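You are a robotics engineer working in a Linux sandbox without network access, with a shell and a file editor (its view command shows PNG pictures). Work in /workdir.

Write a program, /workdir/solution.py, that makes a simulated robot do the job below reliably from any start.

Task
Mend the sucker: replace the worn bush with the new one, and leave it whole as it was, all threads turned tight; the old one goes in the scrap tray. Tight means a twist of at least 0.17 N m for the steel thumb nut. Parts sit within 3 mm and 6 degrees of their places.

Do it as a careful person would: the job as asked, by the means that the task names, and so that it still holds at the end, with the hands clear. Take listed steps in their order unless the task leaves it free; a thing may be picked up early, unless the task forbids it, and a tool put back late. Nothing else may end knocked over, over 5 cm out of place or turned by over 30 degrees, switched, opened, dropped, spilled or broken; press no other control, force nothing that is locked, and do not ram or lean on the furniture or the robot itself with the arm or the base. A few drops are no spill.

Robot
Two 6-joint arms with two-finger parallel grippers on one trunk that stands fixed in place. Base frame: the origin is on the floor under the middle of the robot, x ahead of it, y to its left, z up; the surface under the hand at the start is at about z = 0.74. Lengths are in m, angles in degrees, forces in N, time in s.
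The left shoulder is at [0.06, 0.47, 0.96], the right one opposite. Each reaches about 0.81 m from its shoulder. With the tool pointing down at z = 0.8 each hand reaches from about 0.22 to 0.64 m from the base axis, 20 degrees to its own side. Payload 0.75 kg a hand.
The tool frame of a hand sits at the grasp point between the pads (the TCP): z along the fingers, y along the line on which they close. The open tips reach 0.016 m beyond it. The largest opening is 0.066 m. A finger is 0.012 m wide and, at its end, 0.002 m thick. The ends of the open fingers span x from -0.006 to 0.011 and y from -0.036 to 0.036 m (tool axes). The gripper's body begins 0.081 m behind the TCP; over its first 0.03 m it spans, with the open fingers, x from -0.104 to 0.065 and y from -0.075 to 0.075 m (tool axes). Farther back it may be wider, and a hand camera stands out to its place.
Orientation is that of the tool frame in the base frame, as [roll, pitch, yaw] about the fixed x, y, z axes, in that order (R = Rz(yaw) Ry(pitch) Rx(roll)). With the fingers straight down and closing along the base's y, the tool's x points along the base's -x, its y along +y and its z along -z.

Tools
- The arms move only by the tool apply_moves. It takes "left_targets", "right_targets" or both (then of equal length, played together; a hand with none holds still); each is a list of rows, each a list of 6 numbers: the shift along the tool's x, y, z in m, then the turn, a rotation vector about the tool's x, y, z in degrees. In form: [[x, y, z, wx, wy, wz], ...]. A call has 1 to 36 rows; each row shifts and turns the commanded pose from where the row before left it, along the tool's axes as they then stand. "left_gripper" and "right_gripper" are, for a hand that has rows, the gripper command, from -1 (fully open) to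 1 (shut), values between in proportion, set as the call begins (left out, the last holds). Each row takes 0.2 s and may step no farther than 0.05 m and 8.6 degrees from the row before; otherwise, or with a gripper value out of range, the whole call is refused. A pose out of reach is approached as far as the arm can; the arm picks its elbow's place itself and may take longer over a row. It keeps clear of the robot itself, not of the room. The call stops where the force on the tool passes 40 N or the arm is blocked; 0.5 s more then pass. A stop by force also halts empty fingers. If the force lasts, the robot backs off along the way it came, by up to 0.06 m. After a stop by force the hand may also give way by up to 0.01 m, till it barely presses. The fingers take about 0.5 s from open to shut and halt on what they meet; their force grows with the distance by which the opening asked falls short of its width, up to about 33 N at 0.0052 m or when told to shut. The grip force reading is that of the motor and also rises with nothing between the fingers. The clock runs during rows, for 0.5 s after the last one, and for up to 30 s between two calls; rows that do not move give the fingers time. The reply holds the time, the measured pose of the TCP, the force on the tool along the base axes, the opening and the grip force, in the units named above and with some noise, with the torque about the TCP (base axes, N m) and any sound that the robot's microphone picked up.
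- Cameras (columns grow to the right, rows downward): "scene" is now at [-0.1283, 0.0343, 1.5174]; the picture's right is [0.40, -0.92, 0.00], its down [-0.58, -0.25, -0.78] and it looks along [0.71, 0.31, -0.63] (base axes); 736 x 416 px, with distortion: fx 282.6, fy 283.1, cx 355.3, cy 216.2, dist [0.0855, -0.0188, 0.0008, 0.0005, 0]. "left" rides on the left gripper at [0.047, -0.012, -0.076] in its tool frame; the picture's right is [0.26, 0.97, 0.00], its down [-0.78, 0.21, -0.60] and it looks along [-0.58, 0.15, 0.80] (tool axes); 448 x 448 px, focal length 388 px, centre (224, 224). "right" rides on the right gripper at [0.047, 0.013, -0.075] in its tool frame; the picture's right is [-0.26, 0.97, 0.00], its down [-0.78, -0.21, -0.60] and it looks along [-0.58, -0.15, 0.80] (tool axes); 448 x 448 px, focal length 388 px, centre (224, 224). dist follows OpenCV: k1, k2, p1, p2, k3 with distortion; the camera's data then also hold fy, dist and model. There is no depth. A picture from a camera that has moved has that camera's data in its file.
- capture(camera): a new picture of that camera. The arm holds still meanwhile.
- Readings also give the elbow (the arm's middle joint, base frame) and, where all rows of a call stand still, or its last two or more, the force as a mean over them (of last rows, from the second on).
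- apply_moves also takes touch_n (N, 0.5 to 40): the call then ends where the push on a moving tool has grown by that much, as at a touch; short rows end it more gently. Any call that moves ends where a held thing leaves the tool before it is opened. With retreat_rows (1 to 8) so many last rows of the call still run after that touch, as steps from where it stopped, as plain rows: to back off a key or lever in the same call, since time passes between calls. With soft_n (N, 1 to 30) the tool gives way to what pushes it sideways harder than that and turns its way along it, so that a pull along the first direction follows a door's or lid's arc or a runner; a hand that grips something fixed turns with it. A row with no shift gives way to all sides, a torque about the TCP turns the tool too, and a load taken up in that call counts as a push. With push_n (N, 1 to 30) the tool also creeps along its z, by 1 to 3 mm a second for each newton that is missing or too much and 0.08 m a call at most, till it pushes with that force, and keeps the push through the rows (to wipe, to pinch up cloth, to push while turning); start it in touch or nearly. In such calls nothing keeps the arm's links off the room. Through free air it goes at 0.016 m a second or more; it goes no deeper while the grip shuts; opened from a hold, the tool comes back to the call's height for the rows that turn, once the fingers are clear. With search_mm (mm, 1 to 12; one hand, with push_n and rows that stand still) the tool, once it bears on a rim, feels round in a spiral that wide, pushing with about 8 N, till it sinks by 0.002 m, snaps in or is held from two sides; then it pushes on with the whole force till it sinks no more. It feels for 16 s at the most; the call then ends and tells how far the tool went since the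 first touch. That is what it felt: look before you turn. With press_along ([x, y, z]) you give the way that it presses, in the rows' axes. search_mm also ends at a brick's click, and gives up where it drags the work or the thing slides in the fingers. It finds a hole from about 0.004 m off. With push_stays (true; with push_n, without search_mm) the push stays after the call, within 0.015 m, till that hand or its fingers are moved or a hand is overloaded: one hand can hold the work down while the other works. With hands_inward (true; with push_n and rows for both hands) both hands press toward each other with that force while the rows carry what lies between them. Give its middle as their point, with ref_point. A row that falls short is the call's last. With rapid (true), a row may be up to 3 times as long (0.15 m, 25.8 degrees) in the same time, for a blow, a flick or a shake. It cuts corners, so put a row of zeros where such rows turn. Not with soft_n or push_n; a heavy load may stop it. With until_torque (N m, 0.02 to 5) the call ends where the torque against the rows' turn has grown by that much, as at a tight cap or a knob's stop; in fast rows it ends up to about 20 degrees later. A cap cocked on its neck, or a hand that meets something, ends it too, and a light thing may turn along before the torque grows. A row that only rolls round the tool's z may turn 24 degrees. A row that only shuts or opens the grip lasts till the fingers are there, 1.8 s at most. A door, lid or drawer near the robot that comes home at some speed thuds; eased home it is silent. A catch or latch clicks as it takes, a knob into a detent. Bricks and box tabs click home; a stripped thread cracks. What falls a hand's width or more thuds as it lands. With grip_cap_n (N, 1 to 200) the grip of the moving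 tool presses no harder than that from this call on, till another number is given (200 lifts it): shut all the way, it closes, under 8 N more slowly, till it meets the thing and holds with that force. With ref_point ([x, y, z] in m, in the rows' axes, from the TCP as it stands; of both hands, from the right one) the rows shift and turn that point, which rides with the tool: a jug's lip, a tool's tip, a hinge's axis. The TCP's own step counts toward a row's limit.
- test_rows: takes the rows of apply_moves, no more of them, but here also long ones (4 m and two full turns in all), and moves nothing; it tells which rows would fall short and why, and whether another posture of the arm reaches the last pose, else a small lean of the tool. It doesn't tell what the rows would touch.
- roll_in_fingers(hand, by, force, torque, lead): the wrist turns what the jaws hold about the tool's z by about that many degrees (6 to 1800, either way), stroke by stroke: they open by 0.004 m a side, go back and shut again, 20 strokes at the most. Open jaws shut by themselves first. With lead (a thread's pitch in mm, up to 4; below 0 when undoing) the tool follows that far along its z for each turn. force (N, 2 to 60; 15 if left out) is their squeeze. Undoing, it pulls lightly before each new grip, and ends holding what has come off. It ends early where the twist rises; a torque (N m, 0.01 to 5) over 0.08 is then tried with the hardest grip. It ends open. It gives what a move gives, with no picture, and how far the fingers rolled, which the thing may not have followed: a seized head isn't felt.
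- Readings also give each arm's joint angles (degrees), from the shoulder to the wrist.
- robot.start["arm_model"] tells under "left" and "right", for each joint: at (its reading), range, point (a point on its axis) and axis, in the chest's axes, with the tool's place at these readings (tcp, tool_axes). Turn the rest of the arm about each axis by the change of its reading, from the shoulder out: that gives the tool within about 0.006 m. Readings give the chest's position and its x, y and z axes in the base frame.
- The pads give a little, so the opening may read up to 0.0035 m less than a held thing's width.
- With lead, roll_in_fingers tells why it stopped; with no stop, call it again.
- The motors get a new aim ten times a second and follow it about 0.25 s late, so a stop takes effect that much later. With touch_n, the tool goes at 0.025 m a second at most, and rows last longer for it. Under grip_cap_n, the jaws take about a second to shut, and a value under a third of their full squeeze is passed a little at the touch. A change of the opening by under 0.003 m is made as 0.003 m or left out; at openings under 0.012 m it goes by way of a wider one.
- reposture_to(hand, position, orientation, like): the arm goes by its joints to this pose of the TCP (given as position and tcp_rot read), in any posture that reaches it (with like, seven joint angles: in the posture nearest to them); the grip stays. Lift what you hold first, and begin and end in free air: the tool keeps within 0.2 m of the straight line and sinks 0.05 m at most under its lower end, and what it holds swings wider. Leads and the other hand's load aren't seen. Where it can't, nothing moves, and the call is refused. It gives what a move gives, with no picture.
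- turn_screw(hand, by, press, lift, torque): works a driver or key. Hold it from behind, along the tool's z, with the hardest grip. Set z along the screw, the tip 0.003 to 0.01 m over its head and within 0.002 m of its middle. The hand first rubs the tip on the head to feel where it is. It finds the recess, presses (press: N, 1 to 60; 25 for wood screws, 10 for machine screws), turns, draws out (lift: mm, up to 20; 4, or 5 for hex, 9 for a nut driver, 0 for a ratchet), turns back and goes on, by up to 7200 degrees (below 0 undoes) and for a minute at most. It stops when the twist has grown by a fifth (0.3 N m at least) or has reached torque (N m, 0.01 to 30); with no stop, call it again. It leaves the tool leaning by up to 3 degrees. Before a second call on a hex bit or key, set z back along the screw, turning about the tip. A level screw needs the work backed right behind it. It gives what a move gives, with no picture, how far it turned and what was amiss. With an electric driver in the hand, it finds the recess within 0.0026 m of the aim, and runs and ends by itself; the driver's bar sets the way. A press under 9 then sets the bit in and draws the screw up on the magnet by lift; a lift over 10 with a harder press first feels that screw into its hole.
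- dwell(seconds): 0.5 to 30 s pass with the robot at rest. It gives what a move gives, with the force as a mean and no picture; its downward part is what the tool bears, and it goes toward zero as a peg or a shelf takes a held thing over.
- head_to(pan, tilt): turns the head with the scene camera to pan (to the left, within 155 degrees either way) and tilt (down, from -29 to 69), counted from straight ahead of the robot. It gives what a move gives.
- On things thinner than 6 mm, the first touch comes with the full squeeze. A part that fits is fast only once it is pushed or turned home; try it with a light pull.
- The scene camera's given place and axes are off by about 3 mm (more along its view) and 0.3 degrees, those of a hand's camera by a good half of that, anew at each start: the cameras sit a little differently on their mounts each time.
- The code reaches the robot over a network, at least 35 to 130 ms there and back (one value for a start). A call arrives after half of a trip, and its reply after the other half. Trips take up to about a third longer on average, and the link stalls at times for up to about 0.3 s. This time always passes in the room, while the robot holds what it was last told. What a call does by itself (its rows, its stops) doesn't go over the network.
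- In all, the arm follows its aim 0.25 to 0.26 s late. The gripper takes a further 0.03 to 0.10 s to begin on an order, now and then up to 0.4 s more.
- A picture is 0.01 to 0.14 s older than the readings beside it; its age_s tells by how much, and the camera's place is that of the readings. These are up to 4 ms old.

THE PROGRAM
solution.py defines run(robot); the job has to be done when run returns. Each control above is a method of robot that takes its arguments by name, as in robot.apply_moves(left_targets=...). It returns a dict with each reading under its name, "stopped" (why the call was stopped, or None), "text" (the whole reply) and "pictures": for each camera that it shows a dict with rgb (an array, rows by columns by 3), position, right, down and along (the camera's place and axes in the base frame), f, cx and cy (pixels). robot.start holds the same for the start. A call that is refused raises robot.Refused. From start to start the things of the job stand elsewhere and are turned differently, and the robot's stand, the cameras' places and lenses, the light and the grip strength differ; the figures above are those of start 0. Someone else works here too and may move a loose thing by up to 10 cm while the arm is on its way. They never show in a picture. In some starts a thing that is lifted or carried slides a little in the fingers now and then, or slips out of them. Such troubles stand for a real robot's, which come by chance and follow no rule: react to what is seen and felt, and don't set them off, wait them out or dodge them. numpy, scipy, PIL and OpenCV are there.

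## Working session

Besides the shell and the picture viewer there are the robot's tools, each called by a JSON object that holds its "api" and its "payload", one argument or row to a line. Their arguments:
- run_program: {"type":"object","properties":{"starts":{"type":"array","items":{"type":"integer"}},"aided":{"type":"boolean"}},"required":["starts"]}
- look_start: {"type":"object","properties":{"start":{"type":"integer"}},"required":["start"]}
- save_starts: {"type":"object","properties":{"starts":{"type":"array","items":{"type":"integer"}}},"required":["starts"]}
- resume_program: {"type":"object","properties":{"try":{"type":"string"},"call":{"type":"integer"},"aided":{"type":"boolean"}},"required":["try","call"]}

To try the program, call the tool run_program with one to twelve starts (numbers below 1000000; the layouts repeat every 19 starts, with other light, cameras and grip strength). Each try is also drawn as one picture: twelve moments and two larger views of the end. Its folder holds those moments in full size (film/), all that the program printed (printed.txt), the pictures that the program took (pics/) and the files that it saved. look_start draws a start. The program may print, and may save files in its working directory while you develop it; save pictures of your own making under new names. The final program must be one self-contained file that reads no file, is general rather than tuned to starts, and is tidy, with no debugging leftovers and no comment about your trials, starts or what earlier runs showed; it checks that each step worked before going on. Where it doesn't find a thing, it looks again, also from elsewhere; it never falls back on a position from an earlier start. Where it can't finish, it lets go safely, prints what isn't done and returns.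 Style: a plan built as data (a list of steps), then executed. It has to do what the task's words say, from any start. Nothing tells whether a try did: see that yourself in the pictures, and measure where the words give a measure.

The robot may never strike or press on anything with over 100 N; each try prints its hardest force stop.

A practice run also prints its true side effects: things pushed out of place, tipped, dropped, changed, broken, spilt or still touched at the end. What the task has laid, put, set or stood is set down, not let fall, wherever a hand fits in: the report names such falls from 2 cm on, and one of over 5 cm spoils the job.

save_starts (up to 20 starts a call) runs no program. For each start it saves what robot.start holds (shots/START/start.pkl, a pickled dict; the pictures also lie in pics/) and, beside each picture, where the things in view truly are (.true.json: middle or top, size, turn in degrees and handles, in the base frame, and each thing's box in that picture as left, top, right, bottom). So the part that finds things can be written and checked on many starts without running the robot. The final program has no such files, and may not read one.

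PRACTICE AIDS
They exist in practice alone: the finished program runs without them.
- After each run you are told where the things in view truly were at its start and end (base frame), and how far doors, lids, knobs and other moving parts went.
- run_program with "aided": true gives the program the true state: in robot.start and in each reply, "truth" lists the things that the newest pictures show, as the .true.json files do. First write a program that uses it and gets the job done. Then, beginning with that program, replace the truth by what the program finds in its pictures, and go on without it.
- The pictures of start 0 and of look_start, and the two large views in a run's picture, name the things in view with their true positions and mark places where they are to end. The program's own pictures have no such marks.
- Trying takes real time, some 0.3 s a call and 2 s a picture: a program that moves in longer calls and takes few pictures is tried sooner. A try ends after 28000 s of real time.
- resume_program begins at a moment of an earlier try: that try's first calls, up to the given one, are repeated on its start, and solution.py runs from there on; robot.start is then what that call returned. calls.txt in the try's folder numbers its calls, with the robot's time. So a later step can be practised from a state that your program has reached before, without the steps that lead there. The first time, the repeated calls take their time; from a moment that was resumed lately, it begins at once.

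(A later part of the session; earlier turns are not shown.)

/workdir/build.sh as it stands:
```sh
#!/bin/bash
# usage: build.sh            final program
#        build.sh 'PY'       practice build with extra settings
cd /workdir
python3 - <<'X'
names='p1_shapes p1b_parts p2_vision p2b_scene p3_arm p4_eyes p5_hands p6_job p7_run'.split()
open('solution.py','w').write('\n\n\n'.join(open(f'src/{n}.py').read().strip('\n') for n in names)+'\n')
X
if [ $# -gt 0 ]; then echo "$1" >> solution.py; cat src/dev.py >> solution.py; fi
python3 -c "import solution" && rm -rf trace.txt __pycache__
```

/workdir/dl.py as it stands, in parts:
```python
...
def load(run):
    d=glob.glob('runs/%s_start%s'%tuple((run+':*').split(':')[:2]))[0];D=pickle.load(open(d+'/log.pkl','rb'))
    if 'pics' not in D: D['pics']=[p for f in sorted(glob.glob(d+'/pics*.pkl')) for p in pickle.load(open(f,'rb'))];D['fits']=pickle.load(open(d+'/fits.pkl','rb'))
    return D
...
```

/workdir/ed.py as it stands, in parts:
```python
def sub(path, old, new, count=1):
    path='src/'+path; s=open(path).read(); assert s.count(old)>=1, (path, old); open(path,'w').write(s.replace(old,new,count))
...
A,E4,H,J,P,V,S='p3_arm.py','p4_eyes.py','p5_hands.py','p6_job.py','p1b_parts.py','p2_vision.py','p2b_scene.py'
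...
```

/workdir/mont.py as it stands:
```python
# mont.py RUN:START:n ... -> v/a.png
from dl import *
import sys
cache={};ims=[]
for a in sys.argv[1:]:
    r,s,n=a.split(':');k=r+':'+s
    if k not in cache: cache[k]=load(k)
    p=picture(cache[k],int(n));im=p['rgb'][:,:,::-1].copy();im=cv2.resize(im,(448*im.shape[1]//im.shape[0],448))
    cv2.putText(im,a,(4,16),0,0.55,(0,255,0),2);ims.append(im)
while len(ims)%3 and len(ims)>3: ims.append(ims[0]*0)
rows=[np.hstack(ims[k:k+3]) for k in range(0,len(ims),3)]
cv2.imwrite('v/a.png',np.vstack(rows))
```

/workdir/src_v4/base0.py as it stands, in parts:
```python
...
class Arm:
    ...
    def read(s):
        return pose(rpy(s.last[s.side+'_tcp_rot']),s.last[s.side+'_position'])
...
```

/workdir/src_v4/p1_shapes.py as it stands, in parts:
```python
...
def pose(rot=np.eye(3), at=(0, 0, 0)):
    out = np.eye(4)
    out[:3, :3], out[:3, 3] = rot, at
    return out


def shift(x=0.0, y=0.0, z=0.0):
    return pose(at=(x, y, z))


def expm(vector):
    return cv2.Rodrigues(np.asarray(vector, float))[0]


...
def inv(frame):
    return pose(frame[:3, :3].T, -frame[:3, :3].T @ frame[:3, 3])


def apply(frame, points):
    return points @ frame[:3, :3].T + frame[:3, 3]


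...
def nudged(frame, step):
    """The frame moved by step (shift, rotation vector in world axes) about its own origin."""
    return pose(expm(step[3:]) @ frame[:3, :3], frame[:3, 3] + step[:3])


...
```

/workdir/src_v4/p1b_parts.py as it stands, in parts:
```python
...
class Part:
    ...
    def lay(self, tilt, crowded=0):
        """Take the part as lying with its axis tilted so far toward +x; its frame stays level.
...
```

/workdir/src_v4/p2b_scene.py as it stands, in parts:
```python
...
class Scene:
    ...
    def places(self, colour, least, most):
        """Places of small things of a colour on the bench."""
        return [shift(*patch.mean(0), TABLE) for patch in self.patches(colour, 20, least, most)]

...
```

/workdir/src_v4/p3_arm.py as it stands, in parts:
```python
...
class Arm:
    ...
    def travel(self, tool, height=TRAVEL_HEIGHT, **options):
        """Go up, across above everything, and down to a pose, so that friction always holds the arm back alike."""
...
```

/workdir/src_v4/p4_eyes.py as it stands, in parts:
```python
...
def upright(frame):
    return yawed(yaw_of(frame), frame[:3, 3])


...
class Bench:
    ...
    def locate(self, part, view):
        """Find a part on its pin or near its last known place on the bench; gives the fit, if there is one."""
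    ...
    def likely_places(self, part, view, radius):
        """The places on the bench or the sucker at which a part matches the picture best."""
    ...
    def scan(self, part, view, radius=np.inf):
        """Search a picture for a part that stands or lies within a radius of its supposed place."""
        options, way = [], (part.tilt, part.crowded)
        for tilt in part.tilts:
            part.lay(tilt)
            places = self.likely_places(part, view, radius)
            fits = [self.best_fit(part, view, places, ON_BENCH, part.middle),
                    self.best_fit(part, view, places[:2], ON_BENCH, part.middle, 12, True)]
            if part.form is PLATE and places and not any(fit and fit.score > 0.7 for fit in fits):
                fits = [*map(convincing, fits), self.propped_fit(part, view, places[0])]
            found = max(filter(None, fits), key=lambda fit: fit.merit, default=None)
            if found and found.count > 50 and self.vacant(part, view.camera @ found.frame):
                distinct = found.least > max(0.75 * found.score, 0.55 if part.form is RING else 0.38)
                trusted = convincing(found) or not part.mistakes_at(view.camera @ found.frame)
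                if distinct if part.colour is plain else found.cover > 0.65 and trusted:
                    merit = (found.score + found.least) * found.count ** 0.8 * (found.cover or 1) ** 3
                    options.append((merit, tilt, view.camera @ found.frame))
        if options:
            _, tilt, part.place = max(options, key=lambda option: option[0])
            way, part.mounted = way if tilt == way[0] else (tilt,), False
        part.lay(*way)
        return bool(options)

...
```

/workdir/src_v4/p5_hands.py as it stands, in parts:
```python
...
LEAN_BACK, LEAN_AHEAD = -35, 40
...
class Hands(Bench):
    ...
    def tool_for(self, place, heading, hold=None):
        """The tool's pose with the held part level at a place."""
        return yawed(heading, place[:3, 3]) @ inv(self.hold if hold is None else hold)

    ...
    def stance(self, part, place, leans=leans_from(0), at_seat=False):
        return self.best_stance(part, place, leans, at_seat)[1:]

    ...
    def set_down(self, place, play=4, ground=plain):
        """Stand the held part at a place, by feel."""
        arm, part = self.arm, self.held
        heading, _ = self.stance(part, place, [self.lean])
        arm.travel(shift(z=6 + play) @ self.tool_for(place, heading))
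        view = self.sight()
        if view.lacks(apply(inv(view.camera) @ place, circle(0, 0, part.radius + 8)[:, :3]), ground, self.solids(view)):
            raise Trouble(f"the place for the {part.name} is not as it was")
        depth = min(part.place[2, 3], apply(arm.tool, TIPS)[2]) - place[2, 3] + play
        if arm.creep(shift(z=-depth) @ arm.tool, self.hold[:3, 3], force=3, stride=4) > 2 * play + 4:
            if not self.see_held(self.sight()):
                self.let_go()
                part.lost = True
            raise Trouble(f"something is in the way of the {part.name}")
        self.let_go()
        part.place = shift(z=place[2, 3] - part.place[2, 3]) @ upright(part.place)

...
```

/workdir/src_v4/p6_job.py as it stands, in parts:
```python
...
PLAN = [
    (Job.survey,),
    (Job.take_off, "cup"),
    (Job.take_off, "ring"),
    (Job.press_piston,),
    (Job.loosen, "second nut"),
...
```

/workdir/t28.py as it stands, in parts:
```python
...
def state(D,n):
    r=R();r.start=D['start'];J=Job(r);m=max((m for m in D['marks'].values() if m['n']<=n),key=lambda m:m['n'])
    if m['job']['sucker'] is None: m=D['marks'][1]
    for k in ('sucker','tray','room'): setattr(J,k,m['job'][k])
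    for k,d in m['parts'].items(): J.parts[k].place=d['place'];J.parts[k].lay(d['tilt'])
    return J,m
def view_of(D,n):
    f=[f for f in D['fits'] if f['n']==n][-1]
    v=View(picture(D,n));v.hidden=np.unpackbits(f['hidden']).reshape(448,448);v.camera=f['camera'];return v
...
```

```bash
cd /workdir && python3 - <<'E'
from ed import *
sub(E4,'''            places = self.likely_places(part, view, radius)
''','''            places = self.likely_places(part, view, radius)
            if tilt == way[0] and radius < np.inf:
                places.append(upright(part.place))
''')
sub(H,'''        """Stand the held part at a place, by feel."""
        arm, part = self.arm, self.held
        heading, _ = self.stance(part, place, [self.lean])
        arm.travel(shift(z=6 + play) @ self.tool_for(place, heading))
''','''        """Stand the held part at a place, by feel. One that has swung far in the fingers is set down tipped."""
        arm, part = self.arm, self.held
        excess = max(0, self.lean - LEAN_AHEAD - 5)
        heading, _ = self.stance(part, place, [self.lean - excess])
        hold = self.hold @ pose(self.hold[:3, :3].T @ expm(np.radians([0, -excess, 0])) @ self.hold[:3, :3])
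        arm.travel(shift(z=6 + play + excess / 3) @ self.tool_for(place, heading, hold))
''')
sub(H,"hold = self.hold @ pose(self.hold[:3, :3].T @ expm(np.radians([0, -excess, 0])) @ self.hold[:3, :3])","hold = nudged(self.hold, np.radians([0, 0, 0, 0, -excess, 0]))")
E
grep -n "def nudged" -A4 src/p1_shapes.py; cat > t54.py <<'E'
from t28 import *
D=load('088:26')
for n in (700,705,709,714):
    J,m=state(D,n);p=J.parts['new bush'];J.arm=J.arms['left']
    p.place=J.sucker@shift(-5,136,0);J.scan(p,view_of(D,698),35);print(p.tilt,end=' -> ')
    v=view_of(D,n);print(J.scan(p,v,35),p.tilt,apply(inv(J.sucker),p.place[:3,3]).round(),getattr(J.locate(p,v),'score',None))
p.lay(0);h=nudged(p.hold(70),np.radians([0,0,0,0,-25,0]));print(np.degrees(np.arctan2(h[2, 0], -h[2, 2])))
E
python3 t54.py; python3 mont.py 088:26:698 088:26:700 088:26:705
```

```text
72:def nudged(frame, step):
73-    """The frame moved by step (shift, rotation vector in world axes) about its own origin."""
74-    return pose(expm(step[3:]) @ frame[:3, :3], frame[:3, 3] + step[:3])
75-
76-
67 -> True 67 [ -6. 137.  -1.] 0.6874822298633845
67 -> True 67 [ -6. 137.  -1.] 0.6856516288110623
67 -> True 67 [ -6. 137.  -1.] 0.6704124648834209
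67 -> True 67 [ -6. 137.  -1.] 0.6903925886936705
44.99999999999999
```

View /workdir/v/a.png

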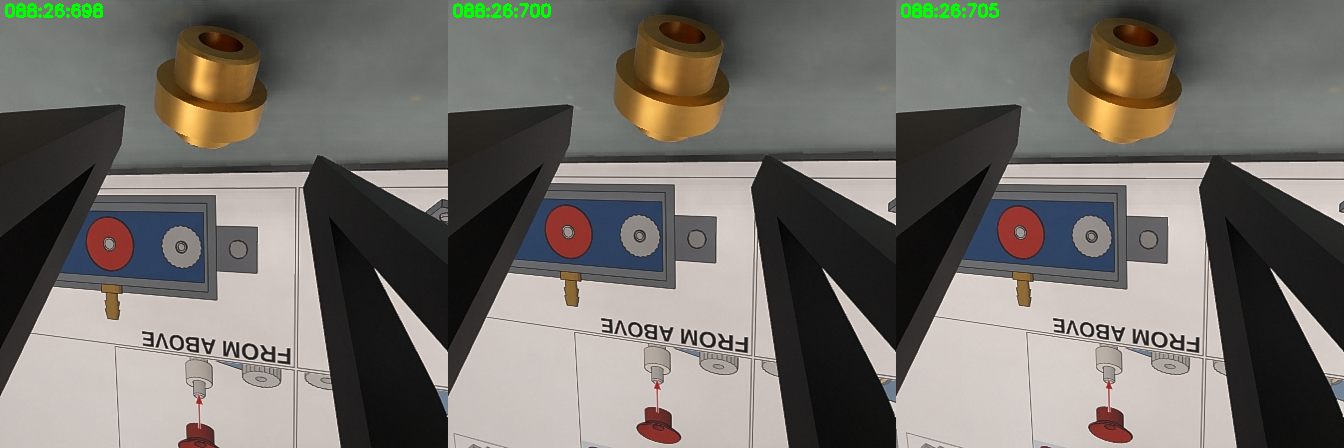

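```bash
cd /workdir && python3 - <<'E'
from dl import load
D=load('088:22')
print([(n,name,r['clock']) for n,name,_,r in D['log'] if n in (601,602)])
E
sed -n '599,604p' runs/088_start22/calls.txt; cat > cases2.txt <<'E'
def holdit(job, name, lean):
    p = job.parts[name]; p.lay(0); p.mounted = p.firm = False; job.held, job.hold, job.lean, job.arm.holding = p, p.hold(lean), lean, True
CASES={900:(('088_start22',9,0),[(lambda job: holdit(job,'worn bush',73),)]+PLAN[9:10])}
E
./build.sh "$(cat cases.txt; echo; cat cases2.txt; echo TRIES=3)"
```

```text
599 897.9 s apply_moves
600 898.7 s reposture_to
601 902.8 s apply_moves
602 903.0 s capture
603 911.8 s apply_moves
604 919.6 s apply_movesTraceback (most recent call last):
  File "<stdin>", line 3, in <module>
KeyError: 'clock'
```

{"api": "resume_program", "payload": {
  "try": "088_start22",
  "call": 601,
  "aided": true
}}

```text
start 22: the program ran to its end; ended at 1056 s after 83 calls; force stops 1, the hardest at 40 N; side effects: none; picture: runs/089_start22/film.png
truly, at the start (base frame, m): sucker piston middle [0.54, 0.12, 0.802], turned -90.0 degrees; new bush middle [0.574, 0.238, 0.755], turned -24.0 degrees; blue cover plate middle [0.54, 0.12, 0.804], turned -90.0 degrees; white spacer ring middle [0.54, 0.12, 0.832], turned -90.0 degrees; steel thumb nut middle [0.54, 0.165, 0.814], turned -90.0 degrees; steel thumb nut middle [0.54, 0.075, 0.814], turned -90.0 degrees; red sucker cup middle [0.54, 0.12, 0.847], turned -90.0 degrees; worn bush middle [0.54, 0.12, 0.793], turned -90.0 degrees; scrap tray top [0.27, -0.16, 0.744], turned -101.0 degrees; scrap tray middle [0.27, -0.16, 0.752], turned -101.0 degrees
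truly, at the end (base frame, m): sucker piston middle [0.539, 0.12, 0.803], turned -92.0 degrees; new bush middle [0.574, 0.238, 0.755], turned -24.0 degrees; blue cover plate middle [0.357, 0.28, 0.744], turned -34.0 degrees; white spacer ring middle [0.39, 0.085, 0.749], turned 94.0 degrees; steel thumb nut middle [0.429, 0.19, 0.746], turned -16.0 degrees; steel thumb nut middle [0.471, 0.244, 0.746], turned -44.0 degrees; red sucker cup middle [0.477, 0.157, 0.752], turned -89.0 degrees; worn bush middle [0.271, -0.159, 0.759], turned 94.0 degrees; scrap tray top [0.27, -0.16, 0.744], turned -101.0 degrees; scrap tray middle [0.27, -0.16, 0.752], turned -101.0 degrees
The sucker is mended, and the worn bush is in the scrap tray.

calls 539 pictures 18 real 124 clock 973.1
```

```bash
cd /workdir; ./build.sh && cp solution.py final_v3.py && wc solution.py && awk 'length>120 {print FILENAME": "FNR}' solution.py; (python3 -m pyflakes solution.py || python3 -m flake8 --max-line-length 120 solution.py) 2>&1 | head; grep -n "open(\|pickle\|truth\|print(" solution.py; python3 - <<'E'
import ast,re
s=open('solution.py').read();t=ast.parse(s)
names=set()
for n in ast.walk(t):
    if isinstance(n,(ast.FunctionDef,ast.ClassDef)): names.add(n.name)
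    if isinstance(n,ast.Name) and isinstance(n.ctx,ast.Store): names.add(n.id)
    if isinstance(n,ast.Attribute) and isinstance(n.ctx,ast.Store): names.add(n.attr)
print('used once:',[n for n in names if len(re.findall(r'\b'+n+r'\b',s))<2])
E
sed -n 1,100p solution.py
```

```text
  2183  12557 106548 solution.py
python3.13: No module named pyflakes
python3.13: No module named flake8
825:    # -- readings and truth
2131:            print(f"the hand is not clear: {trouble}")
2172:            print(f"{title(step, *arguments)}: {trouble}")
2181:            print("Not done:", ", ".join(title(*entry) for entry in PLAN[number:]))
2183:    print("The sucker is mended, and the worn bush is in the scrap tray.")
used once: []
"""Mend the sucker: strip it, swap the worn bush for the new one, and build it up again.

Lengths are in mm. The arm's readings are corrected by fitting edge models of the sucker and its
parts to the hand camera's pictures; contact is told by the hand falling behind its command.
"""
import copy
import itertools

import cv2
import numpy as np
from scipy.spatial.transform import Rotation

TABLE = 740.0
UP = np.array([0.0, 0.0, 1.0])
PADS, TIPS = np.array([2.0, 0.0, 12.0]), np.array([2.9, 0.0, 16.0])


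class Trouble(Exception):
    """A step could not be done."""


class Slip(Trouble):
    """The part has left the fingers."""


# ---------------------------------------------------------------- poses

def pose(rot=np.eye(3), at=(0, 0, 0)):
    out = np.eye(4)
    out[:3, :3], out[:3, 3] = rot, at
    return out


def shift(x=0.0, y=0.0, z=0.0):
    return pose(at=(x, y, z))


def expm(vector):
    return cv2.Rodrigues(np.asarray(vector, float))[0]


def logm(rot):
    return Rotation.from_matrix(rot).as_rotvec()


def yawed(degrees, at=(0, 0, 0)):
    return pose(expm(UP * np.radians(degrees)), at)


def yaw_of(frame):
    return np.degrees(np.arctan2(frame[1, 0], frame[0, 0]))


def wrap(degrees, period=360):
    return (degrees + period / 2) % period - period / 2


def inv(frame):
    return pose(frame[:3, :3].T, -frame[:3, :3].T @ frame[:3, 3])


def apply(frame, points):
    return points @ frame[:3, :3].T + frame[:3, 3]


def twist(step, about):
    """The motion by step (shift, rotation vector) about a point."""
    rot = expm(step[3:])
    return pose(rot, about - rot @ about + step[:3])


def nudged(frame, step):
    """The frame moved by step (shift, rotation vector in world axes) about its own origin."""
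    return pose(expm(step[3:]) @ frame[:3, :3], frame[:3, 3] + step[:3])


def gap(to, start):
    """The step that takes start to `to`, as nudged uses it."""
    return np.r_[to[:3, 3] - start[:3, 3], logm(to[:3, :3] @ start[:3, :3].T)]


def leaning(lean):
    """Tool axes with the fingers down and leaning by so many degrees toward +x, camera behind."""
    return expm([0, -np.radians(lean), 0]) @ np.diag([-1.0, 1.0, -1.0])


def cross_matrix(v):
    return np.cross(np.eye(3), v)


# ---------------------------------------------------------------- shapes
# A shape tells which points are inside it, and lists its edges as rows (point, direction).
# Its pieces are the corners of convex bodies that make up its silhouette.

def circle(x, z, radius, step=1.5):
    a = np.linspace(0, 2 * np.pi, max(14, int(2 * np.pi * radius / step)), endpoint=False)
    return np.c_[x + radius * np.cos(a), radius * np.sin(a), 0 * a + z, -np.sin(a), np.cos(a), 0 * a]


def line(a, b, step=2.5):
```

{"api": "run_program", "payload": {
  "starts": [281,282,283,284,285,286,287,288,289,290,291,292]
}}

```text
start 281: the program ran to its end; ended at 1313 s after 1012 calls; force stops 1, the hardest at 40 N; side effects: none; picture: runs/090_start281/film.png
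truly, at the start (base frame, m): new bush middle [0.605, 0.105, 0.755], turned -56.0 degrees; blue cover plate middle [0.54, 0.17, 0.804], turned -90.0 degrees; steel thumb nut middle [0.54, 0.215, 0.814], turned -90.0 degrees; steel thumb nut middle [0.54, 0.125, 0.814], turned -90.0 degrees; red sucker cup middle [0.54, 0.17, 0.847], turned -90.0 degrees; worn bush middle [0.54, 0.17, 0.793], turned -90.0 degrees; scrap tray top [0.27, -0.11, 0.744], turned -101.0 degrees; scrap tray middle [0.27, -0.11, 0.752], turned -101.0 degrees; leaflet middle [0.831, 0.199, 0.873], turned -92.0 degrees
truly, at the end (base frame, m): sucker piston middle [0.54, 0.17, 0.802], turned -88.0 degrees; new bush middle [0.541, 0.17, 0.793], turned -80.0 degrees; blue cover plate middle [0.54, 0.17, 0.804], turned -90.0 degrees; white spacer ring middle [0.54, 0.17, 0.832], turned -91.0 degrees; steel thumb nut middle [0.54, 0.215, 0.814], turned -131.0 degrees; steel thumb nut middle [0.54, 0.125, 0.814], turned -47.0 degrees; red sucker cup middle [0.54, 0.17, 0.847], turned -90.0 degrees; worn bush middle [0.275, -0.114, 0.759], turned -117.0 degrees; scrap tray top [0.27, -0.11, 0.744], turned -101.0 degrees; scrap tray middle [0.27, -0.11, 0.752], turned -101.0 degrees
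The sucker is mended, and the worn bush is in the scrap tray.

start 282: the program ran to its end; ended at 1658 s after 1201 calls; force stops 1, the hardest at 40 N; side effects: none; picture: runs/090_start282/film.png
truly, at the start (base frame, m): sucker piston middle [0.54, 0.12, 0.802], turned -90.0 degrees; new bush middle [0.457, 0.131, 0.755], turned 26.0 degrees; blue cover plate middle [0.54, 0.12, 0.804], turned -90.0 degrees; white spacer ring middle [0.54, 0.12, 0.832], turned -90.0 degrees; steel thumb nut middle [0.54, 0.165, 0.814], turned -90.0 degrees; steel thumb nut middle [0.54, 0.075, 0.814], turned -90.0 degrees; red sucker cup middle [0.54, 0.12, 0.847], turned -90.0 degrees; worn bush middle [0.54, 0.12, 0.793], turned -90.0 degrees; scrap tray top [0.27, -0.16, 0.744], turned -101.0 degrees; scrap tray middle [0.27, -0.16, 0.752], turned -101.0 degrees
truly, at the end (base frame, m): sucker piston middle [0.54, 0.12, 0.802], turned -90.0 degrees; new bush middle [0.54, 0.12, 0.793], turned 39.0 degrees; blue cover plate middle [0.539, 0.12, 0.804], turned -90.0 degrees; white spacer ring middle [0.54, 0.12, 0.832], turned -90.0 degrees; steel thumb nut middle [0.54, 0.165, 0.814], turned -78.0 degrees; steel thumb nut middle [0.54, 0.075, 0.814], turned -75.0 degrees; red sucker cup middle [0.54, 0.12, 0.847], turned -90.0 degrees; worn bush middle [0.261, -0.155, 0.759], turned -106.0 degrees; scrap tray top [0.27, -0.16, 0.744], turned -101.0 degrees; scrap tray middle [0.27, -0.16, 0.752], turned -101.0 degrees
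The sucker is mended, and the worn bush is in the scrap tray.

start 283: the program ran to its end; ended at 1477 s after 1083 calls; force stops 0; side effects: none; picture: runs/090_start283/film.png
truly, at the start (base frame, m): new bush middle [0.621, 0.075, 0.755], turned 72.0 degrees; blue cover plate middle [0.54, 0.17, 0.804], turned -90.0 degrees; steel thumb nut middle [0.54, 0.215, 0.814], turned -90.0 degrees; steel thumb nut middle [0.54, 0.125, 0.814], turned -90.0 degrees; red sucker cup middle [0.54, 0.17, 0.847], turned -90.0 degrees; worn bush middle [0.54, 0.17, 0.793], turned -90.0 degrees; scrap tray top [0.487, 0.043, 0.744], turned -56.0 degrees; scrap tray middle [0.487, 0.043, 0.752], turned -56.0 degrees
truly, at the end (base frame, m): sucker piston middle [0.54, 0.17, 0.802], turned -90.0 degrees; new bush middle [0.54, 0.169, 0.793], turned 73.0 degrees; blue cover plate middle [0.539, 0.17, 0.804], turned -90.0 degrees; white spacer ring middle [0.539, 0.17, 0.832], turned -100.0 degrees; steel thumb nut middle [0.54, 0.215, 0.814], turned -127.0 degrees; steel thumb nut middle [0.54, 0.125, 0.814], turned -116.0 degrees; red sucker cup middle [0.54, 0.17, 0.847], turned -89.0 degrees; worn bush middle [0.489, 0.048, 0.759], turned -91.0 degrees; scrap tray top [0.487, 0.043, 0.744], turned -56.0 degrees; scrap tray middle [0.487, 0.043, 0.752], turned -56.0 degrees
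put on new bush: the part has left the fingers
The sucker is mended, and the worn bush is in the scrap tray.

start 284: the program ran to its end; ended at 1430 s after 1049 calls; force stops 1, the hardest at 44 N; side effects: none; picture: runs/090_start284/film.png
truly, at the start (base frame, m): new bush middle [0.609, 0.306, 0.755], turned 20.0 degrees; blue cover plate middle [0.54, 0.17, 0.804], turned -90.0 degrees; steel thumb nut middle [0.54, 0.215, 0.814], turned -90.0 degrees; steel thumb nut middle [0.54, 0.125, 0.814], turned -90.0 degrees; red sucker cup middle [0.54, 0.17, 0.847], turned -90.0 degrees; scrap tray top [0.27, -0.11, 0.744], turned -101.0 degrees; scrap tray middle [0.27, -0.11, 0.752], turned -101.0 degrees
truly, at the end (base frame, m): sucker piston middle [0.541, 0.17, 0.803], turned -88.0 degrees; new bush middle [0.541, 0.17, 0.793], turned -17.0 degrees; blue cover plate middle [0.54, 0.171, 0.804], turned -90.0 degrees; white spacer ring middle [0.543, 0.169, 0.832], turned -94.0 degrees; steel thumb nut middle [0.54, 0.215, 0.814], turned -135.0 degrees; steel thumb nut middle [0.54, 0.125, 0.814], turned -77.0 degrees; red sucker cup middle [0.542, 0.169, 0.848], turned -87.0 degrees; worn bush middle [0.269, -0.106, 0.759], turned -118.0 degrees; scrap tray top [0.27, -0.11, 0.744], turned -101.0 degrees; scrap tray middle [0.27, -0.11, 0.752], turned -101.0 degrees
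put on new bush: the left hand has been forced off its way
put on plate: the part has left the fingers
The sucker is mended, and the worn bush is in the scrap tray.

start 285: the program ran to its end; ended at 1249 s after 965 calls; force stops 0; side effects: none; picture: runs/090_start285/film.png
truly, at the start (base frame, m): sucker piston middle [0.509, 0.255, 0.802], turned -45.0 degrees; new bush middle [0.333, 0.271, 0.755], turned 20.0 degrees; blue cover plate middle [0.509, 0.255, 0.804], turned -45.0 degrees; white spacer ring middle [0.509, 0.255, 0.832], turned -45.0 degrees; steel thumb nut middle [0.477, 0.286, 0.814], turned -45.0 degrees; steel thumb nut middle [0.541, 0.223, 0.814], turned -45.0 degrees; red sucker cup middle [0.509, 0.255, 0.847], turned -45.0 degrees; worn bush middle [0.509, 0.255, 0.793], turned -45.0 degrees; scrap tray top [0.516, -0.134, 0.744], turned -56.0 degrees; scrap tray middle [0.516, -0.134, 0.752], turned -56.0 degrees
truly, at the end (base frame, m): sucker piston middle [0.509, 0.254, 0.802], turned -39.0 degrees; new bush middle [0.509, 0.254, 0.793], turned 34.0 degrees; blue cover plate middle [0.51, 0.254, 0.804], turned -44.0 degrees; white spacer ring middle [0.509, 0.254, 0.832], turned -45.0 degrees; steel thumb nut middle [0.477, 0.286, 0.814], turned -81.0 degrees; steel thumb nut middle [0.541, 0.223, 0.814], turned -80.0 degrees; red sucker cup middle [0.509, 0.254, 0.847], turned -43.0 degrees; worn bush middle [0.518, -0.133, 0.759], turned -101.0 degrees; scrap tray top [0.516, -0.134, 0.744], turned -56.0 degrees; scrap tray middle [0.516, -0.134, 0.752], turned -56.0 degrees
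The sucker is mended, and the worn bush is in the scrap tray.

start 286: the program ran to its end; ended at 2924 s after 1227 calls; force stops 2, the hardest at 40 N; side effects: lifter nut0 on the floor; picture: runs/090_start286/film.png
truly, at the start (base frame, m): sucker piston middle [0.54, 0.17, 0.802], turned -90.0 degrees; new bush middle [0.515, 0.053, 0.755], turned 96.0 degrees; blue cover plate middle [0.54, 0.17, 0.804], turned -90.0 degrees; white spacer ring middle [0.54, 0.17, 0.832], turned -90.0 degrees; steel thumb nut middle [0.54, 0.215, 0.814], turned -90.0 degrees; steel thumb nut middle [0.54, 0.125, 0.814], turned -90.0 degrees; red sucker cup middle [0.54, 0.17, 0.847], turned -90.0 degrees; worn bush middle [0.54, 0.17, 0.793], turned -90.0 degrees; scrap tray top [0.27, -0.11, 0.744], turned -101.0 degrees; scrap tray middle [0.27, -0.11, 0.752], turned -101.0 degrees
truly, at the end (base frame, m): sucker piston middle [0.539, 0.17, 0.803], turned -94.0 degrees; blue cover plate middle [0.54, 0.169, 0.804], turned -89.0 degrees; white spacer ring middle [0.413, 0.298, 0.746], turned -80.0 degrees; steel thumb nut middle [0.54, 0.125, 0.814], turned -90.0 degrees; red sucker cup middle [0.432, 0.234, 0.748], turned -91.0 degrees; worn bush middle [0.279, -0.111, 0.759], turned -117.0 degrees; scrap tray top [0.27, -0.11, 0.744], turned -102.0 degrees; scrap tray middle [0.27, -0.11, 0.752], turned -102.0 degrees
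unscrew first nut: the part has left the fingers
screw on first nut: the fingers could not be put round the first nut
screw on first nut: the fingers could not be put round the first nut
screw on first nut: the fingers could not be put round the first nut
screw on first nut: the fingers missed the first nut
screw on first nut: the fingers missed the first nut
Not done: screw on first nut, tighten second nut, tighten first nut, put on ring, snap on cup, stand clear

start 287: the program ran to its end; ended at 1254 s after 938 calls; force stops 0; side effects: none; picture: runs/090_start287/film.png
truly, at the start (base frame, m): sucker piston middle [0.509, 0.255, 0.802], turned -45.0 degrees; new bush middle [0.337, 0.218, 0.755], turned -172.0 degrees; blue cover plate middle [0.509, 0.255, 0.804], turned -45.0 degrees; white spacer ring middle [0.509, 0.255, 0.832], turned -45.0 degrees; steel thumb nut middle [0.477, 0.286, 0.814], turned -45.0 degrees; steel thumb nut middle [0.541, 0.223, 0.814], turned -45.0 degrees; red sucker cup middle [0.509, 0.255, 0.847], turned -45.0 degrees; worn bush middle [0.509, 0.255, 0.793], turned -45.0 degrees; scrap tray top [0.516, -0.134, 0.744], turned -56.0 degrees; scrap tray middle [0.516, -0.134, 0.752], turned -56.0 degrees
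truly, at the end (base frame, m): sucker piston middle [0.509, 0.255, 0.802], turned -43.0 degrees; new bush middle [0.51, 0.255, 0.793], turned -158.0 degrees; blue cover plate middle [0.51, 0.255, 0.804], turned -45.0 degrees; white spacer ring middle [0.51, 0.255, 0.832], turned -46.0 degrees; steel thumb nut middle [0.477, 0.286, 0.814], turned -80.0 degrees; steel thumb nut middle [0.541, 0.223, 0.814], turned -75.0 degrees; red sucker cup middle [0.509, 0.255, 0.847], turned -45.0 degrees; worn bush middle [0.51, -0.137, 0.759], turned -107.0 degrees; scrap tray top [0.516, -0.134, 0.744], turned -56.0 degrees; scrap tray middle [0.516, -0.134, 0.752], turned -56.0 degrees; leaflet middle [0.746, 0.383, 0.873], turned -57.0 degrees
The sucker is mended, and the worn bush is in the scrap tray.

start 288: the program ran to its end; ended at 1556 s after 1141 calls; force stops 1, the hardest at 40 N; side effects: none; picture: runs/090_start288/film.png
truly, at the start (base frame, m): sucker piston middle [0.54, 0.12, 0.802], turned -90.0 degrees; new bush middle [0.574, 0.238, 0.755], turned -24.0 degrees; blue cover plate middle [0.54, 0.12, 0.804], turned -90.0 degrees; white spacer ring middle [0.54, 0.12, 0.832], turned -90.0 degrees; steel thumb nut middle [0.54, 0.165, 0.814], turned -90.0 degrees; steel thumb nut middle [0.54, 0.075, 0.814], turned -90.0 degrees; red sucker cup middle [0.54, 0.12, 0.847], turned -90.0 degrees; worn bush middle [0.54, 0.12, 0.793], turned -90.0 degrees; scrap tray top [0.27, -0.16, 0.744], turned -101.0 degrees; scrap tray middle [0.27, -0.16, 0.752], turned -101.0 degrees
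truly, at the end (base frame, m): sucker piston middle [0.54, 0.12, 0.802], turned -102.0 degrees; new bush middle [0.54, 0.12, 0.793], turned -49.0 degrees; blue cover plate middle [0.539, 0.12, 0.804], turned -90.0 degrees; white spacer ring middle [0.54, 0.12, 0.832], turned -91.0 degrees; steel thumb nut middle [0.54, 0.165, 0.814], turned -119.0 degrees; steel thumb nut middle [0.54, 0.075, 0.814], turned -105.0 degrees; red sucker cup middle [0.54, 0.12, 0.847], turned -90.0 degrees; worn bush middle [0.269, -0.155, 0.759], turned -107.0 degrees; scrap tray top [0.27, -0.16, 0.744], turned -101.0 degrees; scrap tray middle [0.27, -0.16, 0.752], turned -101.0 degrees
press piston: the fingers missed the piston
The sucker is mended, and the worn bush is in the scrap tray.

start 289: the program ran to its end; ended at 1437 s after 1023 calls; force stops 0; side effects: none; picture: runs/090_start289/film.png
truly, at the start (base frame, m): sucker piston middle [0.54, 0.17, 0.802], turned -90.0 degrees; new bush middle [0.662, 0.236, 0.755], turned -79.0 degrees; blue cover plate middle [0.54, 0.17, 0.804], turned -90.0 degrees; white spacer ring middle [0.54, 0.17, 0.832], turned -90.0 degrees; steel thumb nut middle [0.54, 0.215, 0.814], turned -90.0 degrees; steel thumb nut middle [0.54, 0.125, 0.814], turned -90.0 degrees; red sucker cup middle [0.54, 0.17, 0.847], turned -90.0 degrees; worn bush middle [0.54, 0.17, 0.793], turned -90.0 degrees; scrap tray top [0.27, -0.11, 0.744], turned -101.0 degrees; scrap tray middle [0.27, -0.11, 0.752], turned -101.0 degrees
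truly, at the end (base frame, m): sucker piston middle [0.54, 0.17, 0.802], turned -88.0 degrees; new bush middle [0.54, 0.17, 0.793], turned -98.0 degrees; blue cover plate middle [0.541, 0.169, 0.804], turned -90.0 degrees; white spacer ring middle [0.54, 0.17, 0.832], turned -91.0 degrees; steel thumb nut middle [0.54, 0.215, 0.814], turned -133.0 degrees; steel thumb nut middle [0.54, 0.125, 0.814], turned -108.0 degrees; red sucker cup middle [0.54, 0.17, 0.847], turned -88.0 degrees; worn bush middle [0.271, -0.111, 0.759], turned -119.0 degrees; scrap tray top [0.27, -0.11, 0.744], turned -101.0 degrees; scrap tray middle [0.27, -0.11, 0.752], turned -101.0 degrees
The sucker is mended, and the worn bush is in the scrap tray.

start 290: the program ran to its end; ended at 1356 s after 993 calls; force stops 0; side effects: none; picture: runs/090_start290/film.png
truly, at the start (base frame, m): new bush middle [0.608, 0.408, 0.755], turned 48.0 degrees; blue cover plate middle [0.54, 0.17, 0.804], turned -90.0 degrees; steel thumb nut middle [0.54, 0.215, 0.814], turned -90.0 degrees; steel thumb nut middle [0.54, 0.125, 0.814], turned -90.0 degrees; red sucker cup middle [0.54, 0.17, 0.847], turned -90.0 degrees; scrap tray top [0.27, -0.11, 0.744], turned -101.0 degrees; scrap tray middle [0.27, -0.11, 0.752], turned -101.0 degrees
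truly, at the end (base frame, m): sucker piston middle [0.54, 0.17, 0.802], turned -91.0 degrees; new bush middle [0.541, 0.169, 0.793], turned 14.0 degrees; blue cover plate middle [0.541, 0.17, 0.804], turned -90.0 degrees; white spacer ring middle [0.54, 0.169, 0.832], turned -91.0 degrees; steel thumb nut middle [0.54, 0.215, 0.814], turned -131.0 degrees; steel thumb nut middle [0.54, 0.125, 0.814], turned -91.0 degrees; red sucker cup middle [0.54, 0.17, 0.847], turned -92.0 degrees; worn bush middle [0.272, -0.106, 0.759], turned -118.0 degrees; scrap tray top [0.27, -0.11, 0.744], turned -101.0 degrees; scrap tray middle [0.27, -0.11, 0.752], turned -101.0 degrees
The sucker is mended, and the worn bush is in the scrap tray.

start 291: the program ran to its end; ended at 1389 s after 1079 calls; force stops 1, the hardest at 40 N; side effects: none; picture: runs/090_start291/film.png
truly, at the start (base frame, m): new bush middle [0.599, 0.261, 0.755], turned -88.0 degrees; blue cover plate middle [0.54, 0.17, 0.804], turned -90.0 degrees; white spacer ring middle [0.54, 0.17, 0.832], turned -90.0 degrees; steel thumb nut middle [0.54, 0.215, 0.814], turned -90.0 degrees; steel thumb nut middle [0.54, 0.125, 0.814], turned -90.0 degrees; red sucker cup middle [0.54, 0.17, 0.847], turned -90.0 degrees; worn bush middle [0.54, 0.17, 0.793], turned -90.0 degrees; scrap tray top [0.27, -0.11, 0.744], turned -101.0 degrees; scrap tray middle [0.27, -0.11, 0.752], turned -101.0 degrees
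truly, at the end (base frame, m): sucker piston middle [0.541, 0.17, 0.803], turned -88.0 degrees; new bush middle [0.541, 0.17, 0.793], turned -125.0 degrees; blue cover plate middle [0.54, 0.17, 0.804], turned -90.0 degrees; white spacer ring middle [0.542, 0.169, 0.832], turned -95.0 degrees; steel thumb nut middle [0.54, 0.215, 0.814], turned -131.0 degrees; steel thumb nut middle [0.54, 0.125, 0.814], turned -76.0 degrees; red sucker cup middle [0.541, 0.169, 0.848], turned -88.0 degrees; worn bush middle [0.273, -0.11, 0.759], turned -116.0 degrees; scrap tray top [0.27, -0.11, 0.744], turned -101.0 degrees; scrap tray middle [0.27, -0.11, 0.752], turned -101.0 degrees
The sucker is mended, and the worn bush is in the scrap tray.

start 292: the program ran to its end; ended at 1374 s after 1053 calls; force stops 0; side effects: none; picture: runs/090_start292/film.png
truly, at the start (base frame, m): sucker piston middle [0.54, 0.17, 0.802], turned -90.0 degrees; new bush middle [0.596, 0.139, 0.755], turned 74.0 degrees; blue cover plate middle [0.54, 0.17, 0.804], turned -90.0 degrees; white spacer ring middle [0.54, 0.17, 0.832], turned -90.0 degrees; steel thumb nut middle [0.54, 0.215, 0.814], turned -90.0 degrees; steel thumb nut middle [0.54, 0.125, 0.814], turned -90.0 degrees; red sucker cup middle [0.54, 0.17, 0.847], turned -90.0 degrees; worn bush middle [0.54, 0.17, 0.793], turned -90.0 degrees; scrap tray top [0.27, -0.11, 0.744], turned -101.0 degrees; scrap tray middle [0.27, -0.11, 0.752], turned -101.0 degrees
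truly, at the end (base frame, m): sucker piston middle [0.54, 0.17, 0.802], turned -91.0 degrees; new bush middle [0.54, 0.17, 0.793], turned 33.0 degrees; blue cover plate middle [0.54, 0.17, 0.804], turned -90.0 degrees; white spacer ring middle [0.54, 0.17, 0.832], turned -80.0 degrees; steel thumb nut middle [0.54, 0.215, 0.814], turned -130.0 degrees; steel thumb nut middle [0.54, 0.125, 0.814], turned -68.0 degrees; red sucker cup middle [0.54, 0.17, 0.847], turned -90.0 degrees; worn bush middle [0.273, -0.109, 0.759], turned -118.0 degrees; scrap tray top [0.27, -0.11, 0.744], turned -101.0 degrees; scrap tray middle [0.27, -0.11, 0.752], turned -101.0 degrees
The sucker is mended, and the worn bush is in the scrap tray.
```

```bash
cd /workdir; ls runs/090_start284 | head -20; ls runs/090_start284/pics | tail -8; for f in runs/0{56,60,82,83,87,88}_start*/trace.txt; do awk '/##### stand_clear/ {f=1} f && /locate cup/ {print}' $f | tail -1 | sed -E "s/.*foot \[ *([-0-9. ]*)\] mid.*tilt ([0-9.]+) (\|.*)?/\1/; s/ +/ /g" | awk -v f=$f '{d=sqrt($1*$1+$2*$2); printf "%.1f %s %s\n", d, substr(f,6,12), $0}'; done | sort -rn | awk 'NR<=10 {print} {n++} END {print n}'
```

```text
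calls.txt
film
film.png
pics
printed.txt
solution.py
960_left.json
960_left.png
987_left.json
987_left.png
989_left.json
989_left.png
991_left.json
991_left.png
2.4 088_start26/ 0.8 2.3 98.4
2.1 060_start218 1.7 1.2 98.1
2.1 060_start214 1. 1.9 98.4
2.1 056_start202 1.7 1.2 98.8
2.0 082_start254 1.2 1.6 98.1
2.0 056_start210 1.4 1.4 98.3
1.6 083_start260 0.9 1.3 98.4
1.4 088_start30/ 0.7 1.2 98.1
1.2 083_start268 -1.2 -0.3 100.1
1.1 087_start270 0.2 1.1 97.8
66
```

View /workdir/runs/090_start284/film.png

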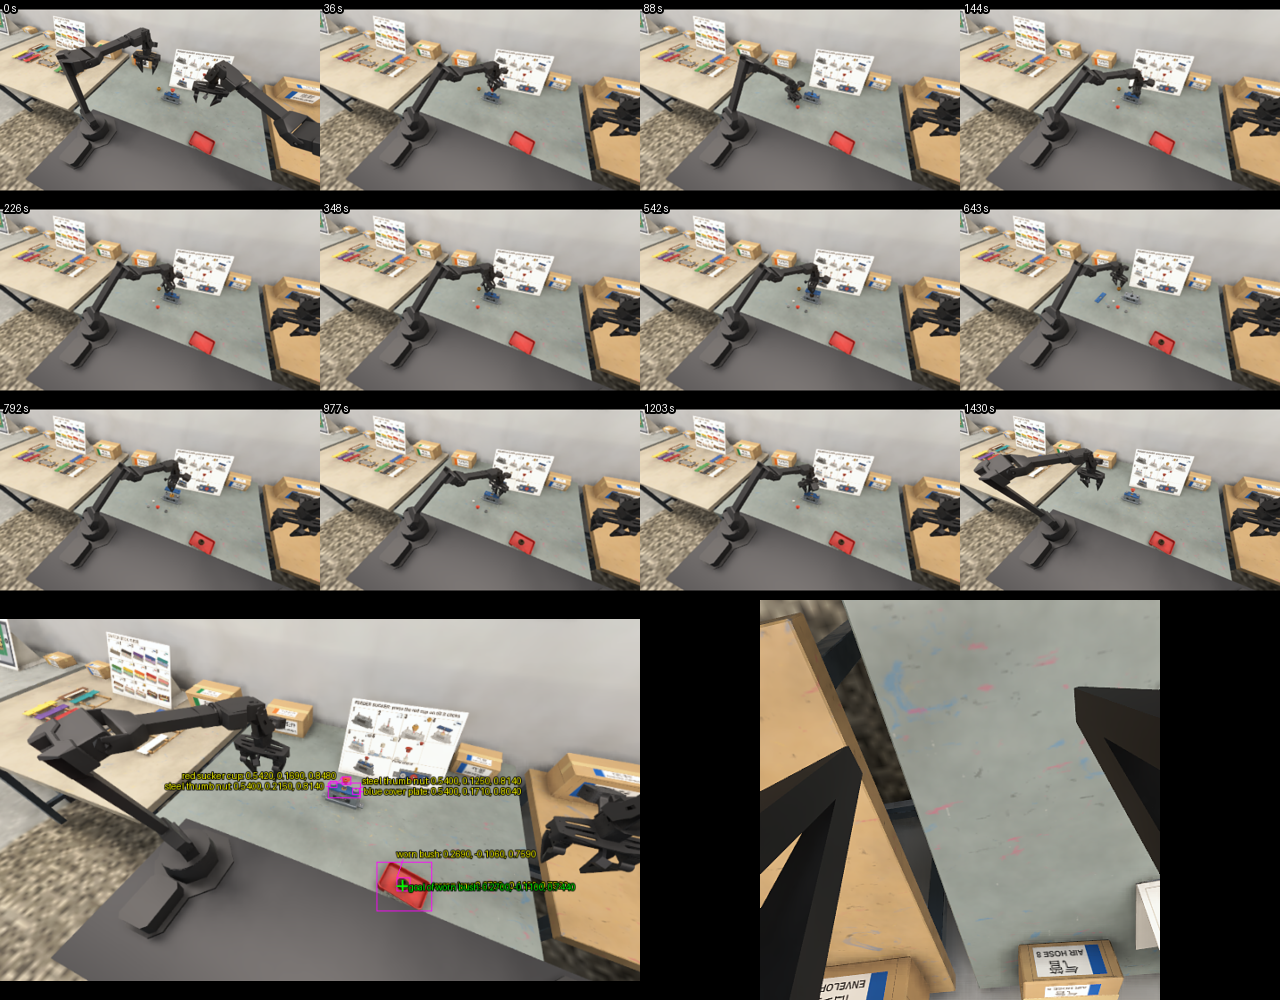

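```bash
cd /workdir && ls && wc -l src/*.py solution.py && cat src/p7_run.py
```

```text
ba.py
ba2.py
build.sh
cases.txt
cases2.txt
cases3.txt
dl.py
e6.py
e7.py
ed.py
final_v1.py
final_v2.py
final_v3.py
m2.py
mk.py
mont.py
nuts.py
pics
rf.py
runs
shots
solution.py
src
src_ctx10
src_ctx11
src_ctx12
src_ctx5
src_ctx6
src_ctx7
src_ctx8
src_ctx9
src_v2
src_v3
src_v4
start0
steps.sh
t1.py
t10.py
t11.py
t12.py
t13.py
t14.py
t15.py
t16.py
t17.py
t18.py
t19.py
t2.py
t20.py
t21.py
t22.py
t23.py
t24.py
t25.py
t26.py
t27.py
t28.py
t29.py
t3.py
t30.py
t31.py
t32.py
t33.py
t34.py
t35.py
t36.py
t37.py
t38.py
t39.py
t4.py
t40.py
t41.py
t42.py
t43.py
t44.py
t45.py
t46.py
t47.py
t48.py
t49.py
t5.py
t50.py
t51.py
t52.py
t53.py
t54.py
t6.py
t7.py
t8.py
t9.py
tr.sh
v
wr.py
    60 src/base0.py
   217 src/dev.py
    22 src/e1.py
    29 src/e10.py
    20 src/e11.py
    43 src/e2.py
    44 src/e3.py
    12 src/e4.py
    15 src/e5.py
    14 src/e6.py
    14 src/e7.py
    18 src/e8.py
    20 src/e9.py
   251 src/p1_shapes.py
   150 src/p1b_parts.py
   247 src/p2_vision.py
    66 src/p2b_scene.py
   371 src/p3_arm.py
   303 src/p4_eyes.py
   447 src/p5_hands.py
   320 src/p6_job.py
    27 src/p7_run.py
   136 src/vis0.py
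    27 src/x1.py
    84 src/x_job0.py
  2183 solution.py
  5140 total


def title(step, *arguments):
    return " ".join([step.__name__.replace("_", " "), *arguments])


def attempt(job, step, *arguments):
    """Do one step of the plan, recovering and trying again after a trouble."""
    for number in range(TRIES):
        try:
            if number:
                job.recover()
            step(job, *arguments)
            return True
        except (Trouble, job.robot.Refused, ValueError, cv2.error) as trouble:
            print(f"{title(step, *arguments)}: {trouble}")
    return False


def run(robot):
    job = Job(robot)
    for number, entry in enumerate(PLAN):
        if not attempt(job, *entry):
            job.give_up()
            print("Not done:", ", ".join(title(*entry) for entry in PLAN[number:]))
            return
    print("The sucker is mended, and the worn bush is in the scrap tray.")
```

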